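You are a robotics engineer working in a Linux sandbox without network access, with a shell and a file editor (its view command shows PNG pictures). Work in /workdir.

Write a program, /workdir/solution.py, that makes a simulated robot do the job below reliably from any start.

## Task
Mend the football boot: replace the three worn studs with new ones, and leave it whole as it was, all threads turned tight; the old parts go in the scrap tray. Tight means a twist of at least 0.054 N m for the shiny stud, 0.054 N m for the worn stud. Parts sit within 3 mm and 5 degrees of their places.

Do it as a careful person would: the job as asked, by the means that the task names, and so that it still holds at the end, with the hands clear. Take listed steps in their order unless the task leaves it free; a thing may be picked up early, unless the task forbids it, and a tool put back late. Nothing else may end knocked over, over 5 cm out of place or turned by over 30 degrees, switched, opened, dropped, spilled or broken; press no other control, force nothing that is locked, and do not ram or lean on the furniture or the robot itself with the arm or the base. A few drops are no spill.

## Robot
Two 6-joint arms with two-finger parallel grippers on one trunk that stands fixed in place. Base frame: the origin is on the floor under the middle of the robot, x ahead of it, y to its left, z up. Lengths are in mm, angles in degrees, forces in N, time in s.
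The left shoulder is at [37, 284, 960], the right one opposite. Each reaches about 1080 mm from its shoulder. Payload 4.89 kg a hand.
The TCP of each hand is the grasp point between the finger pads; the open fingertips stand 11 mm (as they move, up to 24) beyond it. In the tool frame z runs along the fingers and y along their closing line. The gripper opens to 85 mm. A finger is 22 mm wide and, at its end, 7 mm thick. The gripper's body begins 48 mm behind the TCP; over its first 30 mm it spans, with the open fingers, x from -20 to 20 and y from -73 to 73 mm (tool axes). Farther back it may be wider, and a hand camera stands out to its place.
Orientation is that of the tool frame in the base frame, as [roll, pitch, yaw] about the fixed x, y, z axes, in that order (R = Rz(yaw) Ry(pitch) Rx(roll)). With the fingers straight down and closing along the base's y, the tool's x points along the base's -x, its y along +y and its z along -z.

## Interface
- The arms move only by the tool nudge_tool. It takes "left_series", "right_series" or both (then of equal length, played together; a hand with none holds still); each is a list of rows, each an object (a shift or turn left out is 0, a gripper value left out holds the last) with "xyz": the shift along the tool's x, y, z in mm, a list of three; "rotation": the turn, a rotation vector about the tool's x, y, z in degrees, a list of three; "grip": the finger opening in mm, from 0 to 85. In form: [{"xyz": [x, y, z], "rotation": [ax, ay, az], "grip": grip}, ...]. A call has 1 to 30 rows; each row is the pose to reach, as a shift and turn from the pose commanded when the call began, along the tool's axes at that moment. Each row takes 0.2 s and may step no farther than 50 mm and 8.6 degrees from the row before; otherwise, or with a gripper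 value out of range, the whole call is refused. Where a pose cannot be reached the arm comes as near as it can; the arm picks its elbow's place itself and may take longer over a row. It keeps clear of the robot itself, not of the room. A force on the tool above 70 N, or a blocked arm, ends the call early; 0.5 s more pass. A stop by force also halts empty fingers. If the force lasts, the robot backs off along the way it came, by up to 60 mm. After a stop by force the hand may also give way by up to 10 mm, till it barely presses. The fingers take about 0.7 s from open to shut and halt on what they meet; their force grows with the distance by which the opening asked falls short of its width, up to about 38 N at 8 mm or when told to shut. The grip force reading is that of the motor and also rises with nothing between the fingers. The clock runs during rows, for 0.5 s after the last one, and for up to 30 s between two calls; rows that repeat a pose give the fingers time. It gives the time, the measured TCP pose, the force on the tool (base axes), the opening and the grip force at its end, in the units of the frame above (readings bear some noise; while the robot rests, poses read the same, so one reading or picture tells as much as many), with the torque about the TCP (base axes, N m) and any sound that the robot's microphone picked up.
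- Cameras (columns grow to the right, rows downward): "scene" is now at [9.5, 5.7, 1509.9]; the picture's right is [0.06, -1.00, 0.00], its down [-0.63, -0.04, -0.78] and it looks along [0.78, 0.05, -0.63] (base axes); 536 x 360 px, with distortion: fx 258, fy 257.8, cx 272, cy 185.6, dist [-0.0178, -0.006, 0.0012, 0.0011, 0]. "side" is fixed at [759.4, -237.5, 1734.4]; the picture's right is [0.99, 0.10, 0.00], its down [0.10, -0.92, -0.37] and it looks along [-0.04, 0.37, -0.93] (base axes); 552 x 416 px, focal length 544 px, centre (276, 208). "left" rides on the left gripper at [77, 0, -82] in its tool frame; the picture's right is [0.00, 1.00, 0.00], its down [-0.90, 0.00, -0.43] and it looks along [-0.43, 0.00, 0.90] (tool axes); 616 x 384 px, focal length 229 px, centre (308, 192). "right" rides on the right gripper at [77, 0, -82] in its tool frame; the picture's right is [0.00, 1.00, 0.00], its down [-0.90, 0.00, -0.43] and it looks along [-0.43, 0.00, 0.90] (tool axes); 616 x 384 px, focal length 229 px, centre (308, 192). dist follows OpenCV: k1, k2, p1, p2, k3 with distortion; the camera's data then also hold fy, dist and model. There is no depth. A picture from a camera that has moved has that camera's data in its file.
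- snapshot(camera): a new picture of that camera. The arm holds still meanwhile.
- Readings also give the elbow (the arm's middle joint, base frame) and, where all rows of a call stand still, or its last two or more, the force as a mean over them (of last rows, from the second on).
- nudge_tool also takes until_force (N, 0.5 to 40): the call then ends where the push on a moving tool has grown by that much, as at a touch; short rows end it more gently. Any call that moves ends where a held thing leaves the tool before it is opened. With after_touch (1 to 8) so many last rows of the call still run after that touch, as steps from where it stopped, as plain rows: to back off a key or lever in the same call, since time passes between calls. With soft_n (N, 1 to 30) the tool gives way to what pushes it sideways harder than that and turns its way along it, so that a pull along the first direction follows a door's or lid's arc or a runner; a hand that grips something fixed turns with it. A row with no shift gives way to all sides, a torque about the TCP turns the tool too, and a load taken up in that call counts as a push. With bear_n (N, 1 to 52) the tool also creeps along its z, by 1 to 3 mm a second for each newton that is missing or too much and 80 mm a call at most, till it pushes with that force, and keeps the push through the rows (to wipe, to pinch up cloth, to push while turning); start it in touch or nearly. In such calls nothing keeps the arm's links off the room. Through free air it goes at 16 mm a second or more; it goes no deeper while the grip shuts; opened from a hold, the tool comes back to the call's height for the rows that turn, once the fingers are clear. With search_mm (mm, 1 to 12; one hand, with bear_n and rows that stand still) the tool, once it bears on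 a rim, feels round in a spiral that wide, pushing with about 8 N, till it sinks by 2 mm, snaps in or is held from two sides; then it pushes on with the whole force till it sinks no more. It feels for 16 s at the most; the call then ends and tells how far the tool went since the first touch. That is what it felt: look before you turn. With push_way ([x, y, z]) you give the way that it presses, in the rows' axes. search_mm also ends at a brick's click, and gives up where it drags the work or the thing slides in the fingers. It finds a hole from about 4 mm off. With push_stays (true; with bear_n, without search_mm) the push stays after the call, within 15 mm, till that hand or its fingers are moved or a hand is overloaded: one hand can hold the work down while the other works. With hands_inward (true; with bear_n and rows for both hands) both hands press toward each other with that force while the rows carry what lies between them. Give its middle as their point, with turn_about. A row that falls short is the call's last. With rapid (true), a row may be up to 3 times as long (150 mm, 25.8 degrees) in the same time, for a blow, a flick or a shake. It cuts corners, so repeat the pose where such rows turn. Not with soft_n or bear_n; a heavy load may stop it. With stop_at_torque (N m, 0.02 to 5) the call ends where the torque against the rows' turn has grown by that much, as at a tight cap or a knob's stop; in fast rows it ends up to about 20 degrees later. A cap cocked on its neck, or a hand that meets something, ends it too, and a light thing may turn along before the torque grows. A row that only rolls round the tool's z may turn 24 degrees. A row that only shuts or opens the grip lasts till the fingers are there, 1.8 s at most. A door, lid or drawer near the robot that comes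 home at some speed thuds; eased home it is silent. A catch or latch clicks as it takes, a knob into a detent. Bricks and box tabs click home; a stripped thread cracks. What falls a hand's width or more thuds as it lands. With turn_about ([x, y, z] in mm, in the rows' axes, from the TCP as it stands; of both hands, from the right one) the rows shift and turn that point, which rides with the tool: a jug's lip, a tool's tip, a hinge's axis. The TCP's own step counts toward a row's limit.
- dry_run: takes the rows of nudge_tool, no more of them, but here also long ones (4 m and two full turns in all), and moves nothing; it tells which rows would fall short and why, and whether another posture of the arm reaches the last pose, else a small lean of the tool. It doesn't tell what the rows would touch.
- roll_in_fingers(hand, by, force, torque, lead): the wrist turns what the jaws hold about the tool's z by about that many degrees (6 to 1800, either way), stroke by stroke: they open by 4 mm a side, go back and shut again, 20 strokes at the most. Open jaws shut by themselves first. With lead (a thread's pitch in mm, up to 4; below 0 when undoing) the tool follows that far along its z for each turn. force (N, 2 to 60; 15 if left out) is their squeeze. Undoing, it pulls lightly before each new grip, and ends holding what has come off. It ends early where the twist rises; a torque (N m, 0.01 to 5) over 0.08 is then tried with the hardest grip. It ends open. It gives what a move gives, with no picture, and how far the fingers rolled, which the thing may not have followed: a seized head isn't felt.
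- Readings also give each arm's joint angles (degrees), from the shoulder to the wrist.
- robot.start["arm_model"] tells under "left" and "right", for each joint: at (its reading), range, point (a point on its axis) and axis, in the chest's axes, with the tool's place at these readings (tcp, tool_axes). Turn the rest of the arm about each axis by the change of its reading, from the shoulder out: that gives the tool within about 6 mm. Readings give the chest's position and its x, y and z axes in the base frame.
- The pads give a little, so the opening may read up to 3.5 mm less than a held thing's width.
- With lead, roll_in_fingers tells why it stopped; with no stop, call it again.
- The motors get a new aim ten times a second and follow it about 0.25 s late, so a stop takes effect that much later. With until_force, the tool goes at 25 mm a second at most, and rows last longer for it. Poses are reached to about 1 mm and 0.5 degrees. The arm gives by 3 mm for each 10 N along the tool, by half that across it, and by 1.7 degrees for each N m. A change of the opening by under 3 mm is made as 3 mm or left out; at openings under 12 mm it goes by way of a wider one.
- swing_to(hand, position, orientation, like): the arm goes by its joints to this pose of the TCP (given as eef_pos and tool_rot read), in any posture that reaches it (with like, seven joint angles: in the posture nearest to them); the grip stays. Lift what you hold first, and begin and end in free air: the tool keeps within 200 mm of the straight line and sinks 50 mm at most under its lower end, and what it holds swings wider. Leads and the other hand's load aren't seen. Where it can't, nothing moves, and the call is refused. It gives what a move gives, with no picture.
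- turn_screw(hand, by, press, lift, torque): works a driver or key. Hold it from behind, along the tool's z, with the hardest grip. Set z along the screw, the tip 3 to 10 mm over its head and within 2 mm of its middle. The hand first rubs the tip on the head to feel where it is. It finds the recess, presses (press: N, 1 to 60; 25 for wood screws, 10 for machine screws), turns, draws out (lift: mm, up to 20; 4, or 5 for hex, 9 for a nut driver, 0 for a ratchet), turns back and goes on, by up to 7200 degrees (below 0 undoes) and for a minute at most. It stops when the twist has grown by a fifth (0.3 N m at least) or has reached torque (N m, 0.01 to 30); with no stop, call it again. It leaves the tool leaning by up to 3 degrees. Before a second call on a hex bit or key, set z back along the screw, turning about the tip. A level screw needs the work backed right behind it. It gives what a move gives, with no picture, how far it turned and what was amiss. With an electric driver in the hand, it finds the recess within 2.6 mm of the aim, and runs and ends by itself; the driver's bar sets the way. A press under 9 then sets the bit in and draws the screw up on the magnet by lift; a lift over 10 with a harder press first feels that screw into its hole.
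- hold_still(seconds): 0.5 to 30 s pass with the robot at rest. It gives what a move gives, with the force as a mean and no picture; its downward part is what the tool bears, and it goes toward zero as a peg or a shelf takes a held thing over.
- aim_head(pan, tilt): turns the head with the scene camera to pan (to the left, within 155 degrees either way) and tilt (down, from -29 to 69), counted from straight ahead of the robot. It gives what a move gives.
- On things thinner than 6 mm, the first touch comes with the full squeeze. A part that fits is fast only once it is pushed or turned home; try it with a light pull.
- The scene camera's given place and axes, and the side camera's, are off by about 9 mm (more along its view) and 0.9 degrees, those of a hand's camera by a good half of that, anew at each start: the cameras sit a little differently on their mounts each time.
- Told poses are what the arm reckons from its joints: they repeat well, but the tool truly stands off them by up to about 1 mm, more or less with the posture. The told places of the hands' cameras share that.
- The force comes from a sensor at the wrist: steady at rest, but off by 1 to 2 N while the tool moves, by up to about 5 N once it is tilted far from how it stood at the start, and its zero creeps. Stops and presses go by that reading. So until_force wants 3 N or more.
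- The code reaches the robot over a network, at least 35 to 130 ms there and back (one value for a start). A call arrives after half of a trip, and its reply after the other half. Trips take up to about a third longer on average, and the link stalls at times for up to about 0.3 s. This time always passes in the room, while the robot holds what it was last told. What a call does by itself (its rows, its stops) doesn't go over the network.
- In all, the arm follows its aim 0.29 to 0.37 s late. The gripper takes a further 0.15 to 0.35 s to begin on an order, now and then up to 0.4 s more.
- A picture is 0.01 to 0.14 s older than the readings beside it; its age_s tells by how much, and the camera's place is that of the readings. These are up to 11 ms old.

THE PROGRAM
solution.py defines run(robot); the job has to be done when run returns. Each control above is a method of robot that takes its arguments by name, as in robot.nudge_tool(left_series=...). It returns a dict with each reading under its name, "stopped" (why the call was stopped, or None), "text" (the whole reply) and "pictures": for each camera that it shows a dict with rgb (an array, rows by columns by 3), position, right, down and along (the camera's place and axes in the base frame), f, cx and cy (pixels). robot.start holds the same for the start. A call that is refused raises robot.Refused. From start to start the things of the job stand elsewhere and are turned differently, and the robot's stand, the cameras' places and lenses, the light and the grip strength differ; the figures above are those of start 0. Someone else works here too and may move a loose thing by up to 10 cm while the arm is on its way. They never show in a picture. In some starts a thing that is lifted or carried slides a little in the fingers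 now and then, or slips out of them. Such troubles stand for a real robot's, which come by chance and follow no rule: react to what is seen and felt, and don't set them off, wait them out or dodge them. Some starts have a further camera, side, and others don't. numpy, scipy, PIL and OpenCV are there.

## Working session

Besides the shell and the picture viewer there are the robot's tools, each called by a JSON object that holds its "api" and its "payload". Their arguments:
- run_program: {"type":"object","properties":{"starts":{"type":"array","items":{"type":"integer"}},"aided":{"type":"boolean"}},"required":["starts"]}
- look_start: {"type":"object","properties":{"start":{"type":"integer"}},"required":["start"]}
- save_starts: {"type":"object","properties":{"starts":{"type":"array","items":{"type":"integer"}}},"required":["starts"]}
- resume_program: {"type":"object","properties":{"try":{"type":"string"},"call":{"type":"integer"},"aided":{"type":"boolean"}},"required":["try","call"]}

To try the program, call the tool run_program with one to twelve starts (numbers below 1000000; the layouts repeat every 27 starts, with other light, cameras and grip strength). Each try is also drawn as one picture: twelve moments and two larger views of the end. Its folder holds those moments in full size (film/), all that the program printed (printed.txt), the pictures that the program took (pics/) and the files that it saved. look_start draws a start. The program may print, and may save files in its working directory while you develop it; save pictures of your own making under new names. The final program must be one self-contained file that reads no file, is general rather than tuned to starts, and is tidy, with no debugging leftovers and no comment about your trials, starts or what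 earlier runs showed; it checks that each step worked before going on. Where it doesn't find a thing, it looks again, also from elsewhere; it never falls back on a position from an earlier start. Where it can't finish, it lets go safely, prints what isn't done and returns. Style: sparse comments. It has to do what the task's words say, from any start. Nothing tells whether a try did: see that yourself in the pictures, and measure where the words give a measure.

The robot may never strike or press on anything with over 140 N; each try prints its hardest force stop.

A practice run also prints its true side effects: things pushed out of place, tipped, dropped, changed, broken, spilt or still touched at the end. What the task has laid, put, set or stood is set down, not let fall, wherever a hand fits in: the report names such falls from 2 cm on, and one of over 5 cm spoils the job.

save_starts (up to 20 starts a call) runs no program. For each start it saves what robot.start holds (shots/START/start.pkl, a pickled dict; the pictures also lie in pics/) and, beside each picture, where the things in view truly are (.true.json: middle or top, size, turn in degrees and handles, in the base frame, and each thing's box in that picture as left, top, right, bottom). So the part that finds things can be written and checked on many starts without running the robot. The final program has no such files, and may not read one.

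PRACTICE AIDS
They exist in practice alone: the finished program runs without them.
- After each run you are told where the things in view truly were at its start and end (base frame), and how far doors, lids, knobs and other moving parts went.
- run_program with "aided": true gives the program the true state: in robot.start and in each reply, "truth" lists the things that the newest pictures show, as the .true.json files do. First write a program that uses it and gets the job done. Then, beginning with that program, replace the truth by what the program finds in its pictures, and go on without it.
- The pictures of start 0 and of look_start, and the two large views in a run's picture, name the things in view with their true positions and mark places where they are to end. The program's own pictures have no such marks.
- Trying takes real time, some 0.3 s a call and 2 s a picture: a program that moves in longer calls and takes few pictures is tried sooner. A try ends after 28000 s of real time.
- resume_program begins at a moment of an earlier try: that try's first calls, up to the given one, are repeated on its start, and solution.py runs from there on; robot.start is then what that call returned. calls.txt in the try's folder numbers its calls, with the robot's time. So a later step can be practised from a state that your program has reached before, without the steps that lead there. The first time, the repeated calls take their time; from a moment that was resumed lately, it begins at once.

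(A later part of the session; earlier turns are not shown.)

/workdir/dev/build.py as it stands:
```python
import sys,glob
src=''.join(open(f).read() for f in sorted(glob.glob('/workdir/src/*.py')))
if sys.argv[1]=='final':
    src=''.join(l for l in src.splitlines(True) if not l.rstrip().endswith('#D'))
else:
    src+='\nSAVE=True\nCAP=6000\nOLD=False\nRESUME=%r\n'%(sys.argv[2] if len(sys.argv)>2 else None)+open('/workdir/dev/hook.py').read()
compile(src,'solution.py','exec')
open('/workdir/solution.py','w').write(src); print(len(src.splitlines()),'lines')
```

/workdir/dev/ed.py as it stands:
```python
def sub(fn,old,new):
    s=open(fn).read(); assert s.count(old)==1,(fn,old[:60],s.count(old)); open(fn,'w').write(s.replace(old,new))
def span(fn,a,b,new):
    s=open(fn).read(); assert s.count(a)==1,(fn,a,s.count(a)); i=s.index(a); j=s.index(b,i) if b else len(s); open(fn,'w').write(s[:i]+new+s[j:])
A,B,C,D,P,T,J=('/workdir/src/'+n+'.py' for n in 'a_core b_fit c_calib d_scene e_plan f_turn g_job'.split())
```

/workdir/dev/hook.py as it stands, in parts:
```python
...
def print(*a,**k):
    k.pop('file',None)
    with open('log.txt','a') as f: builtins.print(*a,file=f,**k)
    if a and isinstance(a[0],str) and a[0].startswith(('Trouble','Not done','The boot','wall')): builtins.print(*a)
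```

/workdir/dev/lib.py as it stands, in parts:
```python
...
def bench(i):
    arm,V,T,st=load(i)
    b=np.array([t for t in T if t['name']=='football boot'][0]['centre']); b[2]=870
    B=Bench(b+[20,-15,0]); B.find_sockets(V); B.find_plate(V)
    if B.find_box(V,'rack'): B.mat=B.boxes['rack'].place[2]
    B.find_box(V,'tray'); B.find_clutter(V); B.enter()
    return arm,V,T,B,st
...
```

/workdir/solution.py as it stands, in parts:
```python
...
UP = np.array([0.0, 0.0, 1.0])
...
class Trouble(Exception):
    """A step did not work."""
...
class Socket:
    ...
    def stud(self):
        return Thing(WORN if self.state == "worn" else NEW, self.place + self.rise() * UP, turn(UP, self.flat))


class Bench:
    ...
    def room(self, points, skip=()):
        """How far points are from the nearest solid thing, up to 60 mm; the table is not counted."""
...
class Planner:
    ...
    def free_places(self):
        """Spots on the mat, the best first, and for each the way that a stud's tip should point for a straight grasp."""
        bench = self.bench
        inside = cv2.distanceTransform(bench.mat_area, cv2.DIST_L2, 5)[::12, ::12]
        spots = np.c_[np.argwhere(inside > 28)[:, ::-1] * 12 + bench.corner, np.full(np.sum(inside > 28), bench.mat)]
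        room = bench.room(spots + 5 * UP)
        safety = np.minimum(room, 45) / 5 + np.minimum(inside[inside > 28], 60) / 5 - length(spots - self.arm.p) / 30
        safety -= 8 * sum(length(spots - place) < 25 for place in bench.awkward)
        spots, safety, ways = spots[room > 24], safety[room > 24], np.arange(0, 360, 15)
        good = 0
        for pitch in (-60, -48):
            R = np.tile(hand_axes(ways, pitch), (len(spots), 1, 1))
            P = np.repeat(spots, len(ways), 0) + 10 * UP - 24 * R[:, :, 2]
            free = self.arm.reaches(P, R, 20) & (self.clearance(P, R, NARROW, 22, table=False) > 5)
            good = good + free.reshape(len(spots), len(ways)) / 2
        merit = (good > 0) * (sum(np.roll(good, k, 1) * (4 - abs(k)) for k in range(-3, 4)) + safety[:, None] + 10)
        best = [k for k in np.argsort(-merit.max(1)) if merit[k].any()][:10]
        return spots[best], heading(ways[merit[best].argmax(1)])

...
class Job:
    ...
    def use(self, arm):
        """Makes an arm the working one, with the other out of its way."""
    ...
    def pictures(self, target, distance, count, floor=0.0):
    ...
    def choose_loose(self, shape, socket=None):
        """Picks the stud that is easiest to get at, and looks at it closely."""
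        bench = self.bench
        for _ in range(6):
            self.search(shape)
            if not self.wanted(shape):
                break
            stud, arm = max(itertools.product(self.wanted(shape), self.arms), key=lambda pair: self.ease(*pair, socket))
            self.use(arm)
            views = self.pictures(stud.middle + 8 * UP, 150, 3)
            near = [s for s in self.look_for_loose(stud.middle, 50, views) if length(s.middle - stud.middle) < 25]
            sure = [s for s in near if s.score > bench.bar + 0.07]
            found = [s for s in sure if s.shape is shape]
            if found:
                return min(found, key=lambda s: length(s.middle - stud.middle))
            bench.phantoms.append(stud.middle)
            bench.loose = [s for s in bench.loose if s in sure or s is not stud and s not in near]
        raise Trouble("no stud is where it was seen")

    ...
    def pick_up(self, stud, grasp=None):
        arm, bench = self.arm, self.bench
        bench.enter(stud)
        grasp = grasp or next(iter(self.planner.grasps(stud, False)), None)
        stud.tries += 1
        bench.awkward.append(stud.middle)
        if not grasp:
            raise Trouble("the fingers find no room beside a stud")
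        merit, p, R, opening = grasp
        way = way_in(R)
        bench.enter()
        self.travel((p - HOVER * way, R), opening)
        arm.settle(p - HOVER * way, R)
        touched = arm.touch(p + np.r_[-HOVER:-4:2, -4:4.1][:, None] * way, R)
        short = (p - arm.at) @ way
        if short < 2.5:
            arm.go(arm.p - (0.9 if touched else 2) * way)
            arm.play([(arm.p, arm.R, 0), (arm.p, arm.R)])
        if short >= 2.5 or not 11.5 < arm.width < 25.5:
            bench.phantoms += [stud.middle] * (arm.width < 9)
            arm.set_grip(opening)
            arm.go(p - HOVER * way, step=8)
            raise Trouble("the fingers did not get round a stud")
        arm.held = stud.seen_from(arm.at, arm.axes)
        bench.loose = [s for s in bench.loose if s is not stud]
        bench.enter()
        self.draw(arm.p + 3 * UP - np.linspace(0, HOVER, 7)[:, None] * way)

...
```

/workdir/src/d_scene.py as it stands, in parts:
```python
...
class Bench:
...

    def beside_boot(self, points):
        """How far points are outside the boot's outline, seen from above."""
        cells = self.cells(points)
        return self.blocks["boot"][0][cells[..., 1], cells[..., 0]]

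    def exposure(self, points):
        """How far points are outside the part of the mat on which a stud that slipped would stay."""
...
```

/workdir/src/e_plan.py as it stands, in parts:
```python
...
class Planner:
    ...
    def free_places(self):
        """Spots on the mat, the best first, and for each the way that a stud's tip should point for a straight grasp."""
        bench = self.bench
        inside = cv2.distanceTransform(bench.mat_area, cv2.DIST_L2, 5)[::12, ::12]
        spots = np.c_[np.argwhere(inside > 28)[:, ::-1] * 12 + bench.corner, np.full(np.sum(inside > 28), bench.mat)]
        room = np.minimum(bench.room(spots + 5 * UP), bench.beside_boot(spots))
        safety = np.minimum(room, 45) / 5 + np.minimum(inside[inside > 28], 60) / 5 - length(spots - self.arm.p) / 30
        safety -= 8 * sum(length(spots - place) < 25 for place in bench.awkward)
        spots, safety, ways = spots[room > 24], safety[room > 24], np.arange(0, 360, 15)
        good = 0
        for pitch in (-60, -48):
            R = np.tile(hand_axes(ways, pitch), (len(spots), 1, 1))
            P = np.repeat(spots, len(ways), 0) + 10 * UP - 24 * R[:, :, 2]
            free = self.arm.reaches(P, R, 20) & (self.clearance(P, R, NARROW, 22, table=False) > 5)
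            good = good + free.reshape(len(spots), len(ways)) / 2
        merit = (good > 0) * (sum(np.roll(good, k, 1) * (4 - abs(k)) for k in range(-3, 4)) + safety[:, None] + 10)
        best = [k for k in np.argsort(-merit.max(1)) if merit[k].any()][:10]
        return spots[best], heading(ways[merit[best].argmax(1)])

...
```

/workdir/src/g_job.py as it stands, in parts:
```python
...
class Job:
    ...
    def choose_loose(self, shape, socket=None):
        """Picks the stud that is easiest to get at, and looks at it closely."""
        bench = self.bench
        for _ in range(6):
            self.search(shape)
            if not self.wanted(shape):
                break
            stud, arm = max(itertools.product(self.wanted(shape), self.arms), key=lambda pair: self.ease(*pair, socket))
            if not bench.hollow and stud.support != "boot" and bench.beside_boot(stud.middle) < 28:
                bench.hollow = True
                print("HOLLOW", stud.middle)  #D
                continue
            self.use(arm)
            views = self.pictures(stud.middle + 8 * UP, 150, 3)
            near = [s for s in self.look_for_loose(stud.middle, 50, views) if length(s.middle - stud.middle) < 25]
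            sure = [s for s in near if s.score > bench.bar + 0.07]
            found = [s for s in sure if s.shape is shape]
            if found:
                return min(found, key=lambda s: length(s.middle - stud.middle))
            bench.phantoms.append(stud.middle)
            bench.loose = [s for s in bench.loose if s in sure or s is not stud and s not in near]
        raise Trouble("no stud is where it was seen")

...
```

```bash
cd /workdir/dev; cat > e21.py <<'E'
from ed import *
sub(J,'''            if not bench.hollow and stud.support != "boot" and bench.beside_boot(stud.middle) < 28:
                bench.hollow = True
                print("HOLLOW", stud.middle)  #D
                continue
            self.use(arm)
            views = self.pictures(stud.middle + 8 * UP, 150, 3)
''','''            self.use(arm)
            views = self.pictures(stud.middle + 8 * UP, 150, 3)
            if len(views) < 2 and not bench.hollow:
                bench.hollow = True
                print("HOLLOW", stud.middle)  #D
                continue
''')
sub(J,'''        if not grasp:
            raise Trouble("the fingers find no room''','''        if not grasp:
            bench.hollow = True
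            raise Trouble("the fingers find no room''')
sub(D,'''    def beside_boot(self, points):
        """How far points are outside the boot's outline, seen from above."""
        cells = self.cells(points)
        return self.blocks["boot"][0][cells[..., 1], cells[..., 0]]

''','')
sub(P,"        room = np.minimum(bench.room(spots + 5 * UP), bench.beside_boot(spots))\n","        room = np.minimum(bench.room(spots + 5 * UP), bench.room(spots + (bench.LAST - 10) * UP))\n")
E
python e21.py; OMP_NUM_THREADS=1 python fake.py 0 16 > /tmp/fa.txt 2>&1 & OMP_NUM_THREADS=1 python fake.py 1 2 > /tmp/fb.txt 2>&1; wait; cut -c1-150 /tmp/fa.txt /tmp/fb.txt; grep -c "way out\|HOLLOW" /tmp/fake{0,1,2,16}.txt
cd /workdir; python dev/build.py dev; cat dev/plant.py >> solution.py; cat >> solution.py <<'E'
TARGETS=[[(20,-42,0),(90,-35,100),(135,20,100),(60,45,45)],[(75,30,120),(120,50,90),(-20,-48,10),(100,-15,60)]]
E
```

```text
0 ([], 1296) supply 6 [] arms lllrlr sw ['104', '340', '336', '124', '340', '340'] 64s
16 ([], 970) supply 6 [] arms rrrrrr sw ['340', '336', '340', '340', '336', '340'] 40s
1 ([], 1178) supply 6 [] arms llllll sw ['140', '340', '336', '140', '340', '336'] 47s
2 ([], 1154) supply 4 [] arms lllrlr sw ['124', '340', '336', '124', '340', '340'] 38s
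/tmp/fake0.txt:0
/tmp/fake1.txt:0
/tmp/fake2.txt:0
/tmp/fake16.txt:0
2046 lines
```

{"api": "run_program", "payload": {"starts": [10,16,8,17], "aided": true}}

```text
start 10: the program ran to its end; ended at 1433 s after 519 calls; force stops 0; side effects: none; picture: runs/026_start10/film.png
truly, at the start (base frame, mm): shiny stud middle [884.0, -126.0, 752.0], turned -84.0 degrees; shiny stud middle [716.0, 35.0, 909.0], turned 0.0 degrees; shiny stud middle [831.0, -14.0, 909.0], turned 0.0 degrees; shiny stud middle [814.0, -149.0, 749.0], turned -68.0 degrees; shiny stud middle [759.0, -137.0, 749.0], turned 29.0 degrees; shiny stud middle [891.0, 41.0, 909.0], turned 0.0 degrees; worn stud middle [716.0, -6.0, 906.0], turned 0.0 degrees; worn stud middle [831.0, 44.0, 906.0], turned 0.0 degrees; worn stud middle [891.0, -13.0, 906.0], turned 0.0 degrees; scrap tray top [818.0, 155.0, 745.0], turned 0.0 degrees; shine brush middle [712.0, -313.0, 768.0], turned 0.0 degrees; brown cream jar middle [674.0, -236.0, 769.0], turned 0.0 degrees; black cream jar middle [752.0, -236.0, 769.0], turned 0.0 degrees; dauber brush middle [818.0, -313.0, 787.0], turned -90.0 degrees; navy cream jar middle [673.0, 263.0, 761.0], turned -90.0 degrees; thumb nut middle [658.0, -412.0, 747.0], turned -90.0 degrees
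truly, at the end (base frame, mm): shiny stud middle [884.0, -126.0, 752.0], turned -84.0 degrees; shiny stud middle [716.0, 35.0, 909.0], turned 0.0 degrees; shiny stud middle [831.0, -14.0, 909.0], turned 0.0 degrees; shiny stud middle [672.0, -93.0, 750.0], turned 167.0 degrees; shiny stud middle [686.0, 119.0, 749.0], turned -126.0 degrees; shiny stud middle [891.0, 41.0, 909.0], turned 0.0 degrees; worn stud middle [716.0, -6.0, 906.0], turned 0.0 degrees; worn stud middle [831.0, 44.0, 906.0], turned 0.0 degrees; worn stud middle [891.0, -13.0, 906.0], turned 0.0 degrees; scrap tray top [818.0, 155.0, 745.0], turned 0.0 degrees; scrap tray middle [818.0, 155.0, 754.0], turned 0.0 degrees; navy cream jar middle [673.0, 263.0, 761.0], turned -90.0 degrees; football boot middle [818.0, 15.0, 822.0], turned 0.0 degrees; suede brush middle [783.0, 263.0, 760.0], turned -2.0 degrees; stud rack middle [818.0, -93.0, 751.0], turned 3.0 degrees; lace box middle [910.0, 263.0, 753.0], turned 2.0 degrees
truly, parts that move: brown carton right bottom flap turns from 90 (shut) to 0 (open) degrees: -0 at the start, -0 to -0 on the way, -0 at the end; brown carton right top flap turns from 90 (shut) to 0 (open) degrees: -0 at the start, -0 to -0 on the way, -0 at the end; brown carton right wall turns from 90 (shut) to 0 (open) degrees: 2 at the start, 2 to 2 on the way, 2 at the end; brown carton back bottom flap turns from 90 (shut) to 0 (open) degrees: 0 at the start, 0 to 0 on the way, 0 at the end; brown carton back top flap turns from 90 (shut) to 0 (open) degrees: 0 at the start, 0 to 0 on the way, 0 at the end
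Trouble? RESULT (20, -42, 0) True 0 True 125
Trouble: the fingers find no room beside a stud
Trouble? RESULT (90, -35, 100) True 1 True 179
Trouble? RESULT (135, 20, 100) True 0 True 235
Trouble: the fingers find no room beside a stud
Trouble? RESULT (60, 45, 45) True 1 True 372
wall 1472 cpu 353 sim 1432.6

start 16: the program ran to its end; ended at 678 s after 209 calls; force stops 0; side effects: none; picture: runs/026_start16/film.png
truly, at the start (base frame, mm): shiny stud middle [767.0, -424.0, 749.0], turned 22.0 degrees; shiny stud middle [744.0, -269.0, 909.0], turned -45.0 degrees; shiny stud middle [790.0, -385.0, 909.0], turned -45.0 degrees; shiny stud middle [743.0, -520.0, 749.0], turned 160.0 degrees; shiny stud middle [785.0, -481.0, 750.0], turned -69.0 degrees; shiny stud middle [871.0, -389.0, 909.0], turned -45.0 degrees; worn stud middle [715.0, -298.0, 906.0], turned -45.0 degrees; worn stud middle [831.0, -344.0, 906.0], turned -45.0 degrees; worn stud middle [833.0, -427.0, 906.0], turned -45.0 degrees; scrap tray top [951.0, -294.0, 745.0], turned -45.0 degrees; shine brush middle [494.0, -513.0, 768.0], turned -45.0 degrees; brown cream jar middle [522.0, -431.0, 769.0], turned -45.0 degrees; thumb nut middle [386.0, -544.0, 747.0], turned -135.0 degrees; spacer middle [346.0, -584.0, 757.0], turned -135.0 degrees; thumb nut middle [430.0, -588.0, 747.0], turned -135.0 degrees; black cream jar middle [577.0, -486.0, 769.0], turned -45.0 degrees
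truly, at the end (base frame, mm): shiny stud middle [767.0, -424.0, 749.0], turned 22.0 degrees; shiny stud middle [744.0, -269.0, 909.0], turned -45.0 degrees; shiny stud middle [790.0, -385.0, 909.0], turned -45.0 degrees; shiny stud middle [792.0, -180.0, 749.0], turned 121.0 degrees; shiny stud middle [622.0, -327.0, 749.0], turned -149.0 degrees; shiny stud middle [871.0, -389.0, 909.0], turned -45.0 degrees; worn stud middle [715.0, -298.0, 906.0], turned -45.0 degrees; worn stud middle [831.0, -344.0, 906.0], turned -45.0 degrees; worn stud middle [833.0, -427.0, 906.0], turned -45.0 degrees; scrap tray top [951.0, -294.0, 745.0], turned -45.0 degrees; brown cream jar middle [522.0, -431.0, 769.0], turned -45.0 degrees; stud rack middle [711.0, -433.0, 751.0], turned -46.0 degrees; black cream jar middle [577.0, -486.0, 769.0], turned -45.0 degrees; football boot middle [801.0, -356.0, 822.0], turned -45.0 degrees; dauber brush middle [626.0, -531.0, 787.0], turned -135.0 degrees; shine brush middle [494.0, -513.0, 768.0], turned -45.0 degrees
truly, parts that move: brown carton right top flap turns from 90 (shut) to 0 (open) degrees: -0 at the start, -0 to -0 on the way, -0 at the end; brown carton right wall turns from 90 (shut) to 0 (open) degrees: 2 at the start, 2 to 2 on the way, 2 at the end; brown carton right bottom flap turns from 90 (shut) to 0 (open) degrees: -0 at the start, -0 to -0 on the way, -0 at the end; brown carton back bottom flap turns from 90 (shut) to 0 (open) degrees: 0 at the start, 0 to 0 on the way, 0 at the end
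Trouble: the fingers find no room beside a stud
Trouble? RESULT (20, -42, 0) True 1 True 229
Trouble? RESULT (90, -35, 100) True 0 True 143
wall 670 cpu 131 sim 678.1

start 8: the program ran to its end; ended at 1071 s after 320 calls; force stops 0; side effects: none; picture: runs/026_start8/film.png
truly, at the start (base frame, mm): shiny stud middle [733.0, -83.0, 749.0], turned 100.0 degrees; shiny stud middle [716.0, 35.0, 909.0], turned 0.0 degrees; shiny stud middle [831.0, -14.0, 909.0], turned 0.0 degrees; shiny stud middle [881.0, -68.0, 750.0], turned -87.0 degrees; shiny stud middle [863.0, -105.0, 768.0], turned -90.0 degrees; shiny stud middle [891.0, 41.0, 909.0], turned 0.0 degrees; worn stud middle [716.0, -6.0, 906.0], turned 0.0 degrees; worn stud middle [831.0, 44.0, 906.0], turned 0.0 degrees; worn stud middle [891.0, -13.0, 906.0], turned 0.0 degrees; scrap tray top [843.0, 159.0, 745.0], turned -4.0 degrees; navy cream jar middle [673.0, 263.0, 761.0], turned -90.0 degrees; shine brush middle [712.0, -313.0, 768.0], turned 0.0 degrees; brown cream jar middle [674.0, -236.0, 769.0], turned 0.0 degrees; thumb nut middle [658.0, -412.0, 747.0], turned -90.0 degrees; suede brush middle [783.0, 263.0, 760.0], turned -2.0 degrees; black cream jar middle [752.0, -236.0, 769.0], turned 0.0 degrees
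truly, at the end (base frame, mm): shiny stud middle [701.0, 119.0, 749.0], turned 56.0 degrees; shiny stud middle [716.0, 35.0, 909.0], turned 0.0 degrees; shiny stud middle [831.0, -14.0, 909.0], turned 0.0 degrees; shiny stud middle [881.0, -68.0, 750.0], turned -87.0 degrees; shiny stud middle [863.0, -105.0, 768.0], turned -90.0 degrees; shiny stud middle [891.0, 41.0, 909.0], turned 0.0 degrees; worn stud middle [716.0, -6.0, 906.0], turned 0.0 degrees; worn stud middle [831.0, 44.0, 906.0], turned 0.0 degrees; worn stud middle [891.0, -13.0, 906.0], turned 0.0 degrees; scrap tray top [843.0, 159.0, 745.0], turned -4.0 degrees; football boot middle [818.0, 15.0, 822.0], turned 0.0 degrees; scrap tray middle [843.0, 159.0, 754.0], turned -4.0 degrees; navy cream jar middle [673.0, 263.0, 761.0], turned -90.0 degrees; suede brush middle [783.0, 263.0, 760.0], turned -2.0 degrees; lace box middle [910.0, 263.0, 753.0], turned 2.0 degrees; stud rack middle [818.0, -105.0, 751.0], turned 0.0 degrees
truly, parts that move: brown carton back bottom flap turns from 90 (shut) to 0 (open) degrees: 0 at the start, 0 to 0 on the way, 0 at the end; brown carton back wall turns from 90 (shut) to 0 (open) degrees: 178 at the start, 178 to 178 on the way, 178 at the end; brown carton right top flap turns from 90 (shut) to 0 (open) degrees: -0 at the start, -0 to -0 on the way, -0 at the end; brown carton right wall turns from 90 (shut) to 0 (open) degrees: 2 at the start, 2 to 2 on the way, 2 at the end; brown carton right bottom flap turns from 90 (shut) to 0 (open) degrees: -0 at the start, -0 to -0 on the way, -0 at the end
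Trouble? RESULT (75, 30, 120) True 0 True 209
Trouble? RESULT (-20, -48, 10) True 0 False 102
Trouble? RESULT (100, -15, 60) True 0 True 193
wall 1067 cpu 227 sim 1070.9

start 17: the program ran to its end; ended at 1245 s after 394 calls; force stops 0; side effects: none; picture: runs/026_start17/film.png
truly, at the start (base frame, mm): shiny stud middle [799.0, -195.0, 749.0], turned 126.0 degrees; shiny stud middle [716.0, -15.0, 909.0], turned 0.0 degrees; shiny stud middle [831.0, -64.0, 909.0], turned 0.0 degrees; shiny stud middle [731.0, -127.0, 749.0], turned 30.0 degrees; shiny stud middle [862.0, -120.0, 753.0], turned 92.0 degrees; shiny stud middle [891.0, -9.0, 909.0], turned 0.0 degrees; worn stud middle [716.0, -56.0, 906.0], turned 0.0 degrees; worn stud middle [831.0, -6.0, 906.0], turned 0.0 degrees; worn stud middle [891.0, -63.0, 906.0], turned 0.0 degrees; scrap tray top [836.0, 113.0, 745.0], turned 2.0 degrees; brown cream jar middle [674.0, -286.0, 769.0], turned 0.0 degrees; shine brush middle [712.0, -363.0, 768.0], turned 0.0 degrees
truly, at the end (base frame, mm): shiny stud middle [695.0, -139.0, 750.0], turned 60.0 degrees; shiny stud middle [716.0, -15.0, 909.0], turned 0.0 degrees; shiny stud middle [831.0, -64.0, 909.0], turned 0.0 degrees; shiny stud middle [708.0, 98.0, 749.0], turned -154.0 degrees; shiny stud middle [862.0, -120.0, 753.0], turned 92.0 degrees; shiny stud middle [891.0, -9.0, 909.0], turned 0.0 degrees; worn stud middle [716.0, -56.0, 906.0], turned 0.0 degrees; worn stud middle [831.0, -6.0, 906.0], turned 0.0 degrees; worn stud middle [891.0, -63.0, 906.0], turned 0.0 degrees; scrap tray top [836.0, 113.0, 745.0], turned 2.0 degrees; stud rack middle [818.0, -155.0, 751.0], turned 0.0 degrees; football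 boot middle [818.0, -35.0, 822.0], turned 0.0 degrees; brown cream jar middle [674.0, -286.0, 769.0], turned 0.0 degrees; black cream jar middle [752.0, -286.0, 769.0], turned 0.0 degrees; dauber brush middle [818.0, -283.0, 787.0], turned -90.0 degrees; shine brush middle [712.0, -363.0, 768.0], turned 0.0 degrees
truly, parts that move: brown carton right bottom flap turns from 90 (shut) to 0 (open) degrees: -0 at the start, -0 to -0 on the way, -0 at the end; brown carton back bottom flap turns from 90 (shut) to 0 (open) degrees: 0 at the start, 0 to 0 on the way, 0 at the end; brown carton right top flap turns from 90 (shut) to 0 (open) degrees: -0 at the start, -0 to -0 on the way, -0 at the end; brown carton back top flap turns from 90 (shut) to 0 (open) degrees: 0 at the start, 0 to 0 on the way, 0 at the end; brown carton right wall turns from 90 (shut) to 0 (open) degrees: 2 at the start, 2 to 2 on the way, 2 at the end
Trouble? RESULT (75, 30, 120) True 0 True 464
Trouble? RESULT (-20, -48, 10) True 0 False 81
Trouble? RESULT (100, -15, 60) True 0 True 172
wall 1311 cpu 355 sim 1244.5
```

```bash
cd /workdir/dev; python - <<'E'
from ed import *
sub(P,'"""Spots on the mat, the best first, and for each the way that a stud\'s tip should point for a straight grasp."""','"""Open spots on the mat, the best first, and for each the way that a stud\'s tip should point for a straight grasp."""')
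sub(P,"        room = np.minimum(bench.room(spots + 5 * UP), bench.room(spots + (bench.LAST - 10) * UP))\n","        room = np.min([bench.room(spots + height * UP) for height in (5, bench.LAST - 10)], 0)\n")
E
cd /workdir; python dev/build.py final; rm -rf src_v18; cp -r src src_v18; cp solution.py dev/final_v18.py; python -m pyflakes solution.py 2>&1 | head; grep -n "print(\|#" solution.py | cut -c1-170; awk 'length>140' solution.py | wc -l; grep -n "open(\|pickle\|truth" solution.py
```

```text
1935 lines
python3.13: No module named pyflakes
16:FLATS, HEXAGON, THREAD, PITCH = 16.0, 9.7, 4.8, 0.8     # a stud: across flats, lengths, thread pitch
17:HOME = 360 * THREAD / PITCH                             # degrees from the thread's start to its end
28:# ---------------------------------------------------------------- geometry
83:# ---------------------------------------------------------------- the hand
121:# ---------------------------------------------------------------- arms
239:# ---------------------------------------------------------------- cameras
323:# ---------------------------------------------------------------- fitting shapes to pictures
536:# ---------------------------------------------------------------- calibration
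607:# ---------------------------------------------------------------- the bench
663:    BOSS, TRAY_FLOOR, LAST = 4.0, 4.0, 160.8      # heights: a socket's rim, the tray's floor, the rims over the mat
664:    UNDERSIDE = (10, 65, 105, 145, 160), (38, 64, 81, 100, 120)     # from the plate's middle toward the toe; height
672:        self.awkward, self.phantoms = [], []      # places where a grasp was tried; where a stud was seen wrongly
673:        self.bar = 0.57                           # the score from which a fit may be a stud
674:        self.hollow = False                       # whether a hand may go under the boot, as a last resort
713:    # -- room
759:    def footprint(self, name):
765:            mask = self.footprint(name)
783:        levels = {name: (self.mat + rise, cv2.erode(self.footprint(name), disc(rim)) > 0) for name, rise, rim in
785:        taken = sum(self.footprint(name) for name in self.SIZES) + (self.blocks.get("clutter", [1])[0] <= 0)
792:    # -- the boot
884:    # -- the things around it
915:        known = self.mat_area | cv2.dilate(self.footprint("tray") | self.footprint("rack"), disc(6))
978:# ---------------------------------------------------------------- planning
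980:NARROW, HOVER = 28.0, 30.0      # the fingers' usual opening, and the height from which they come down
1260:# ---------------------------------------------------------------- turning a stud in its socket
1262:TURNING_GRIP, TIGHT = 10.0, 0.14        # the opening asked while turning; the twist to reach, in N m
1386:# ---------------------------------------------------------------- the job
1401:    # -- getting about
1464:    # -- looking
1621:    # -- picking up and setting down
1733:    # -- the steps
1891:                print("Trouble:", trouble)
1912:                print("Trouble:", trouble)
1933:            print("Trouble:", trouble)
1935:    print("Not done: " + "; ".join(left) if left else "The boot is mended.")
1
```

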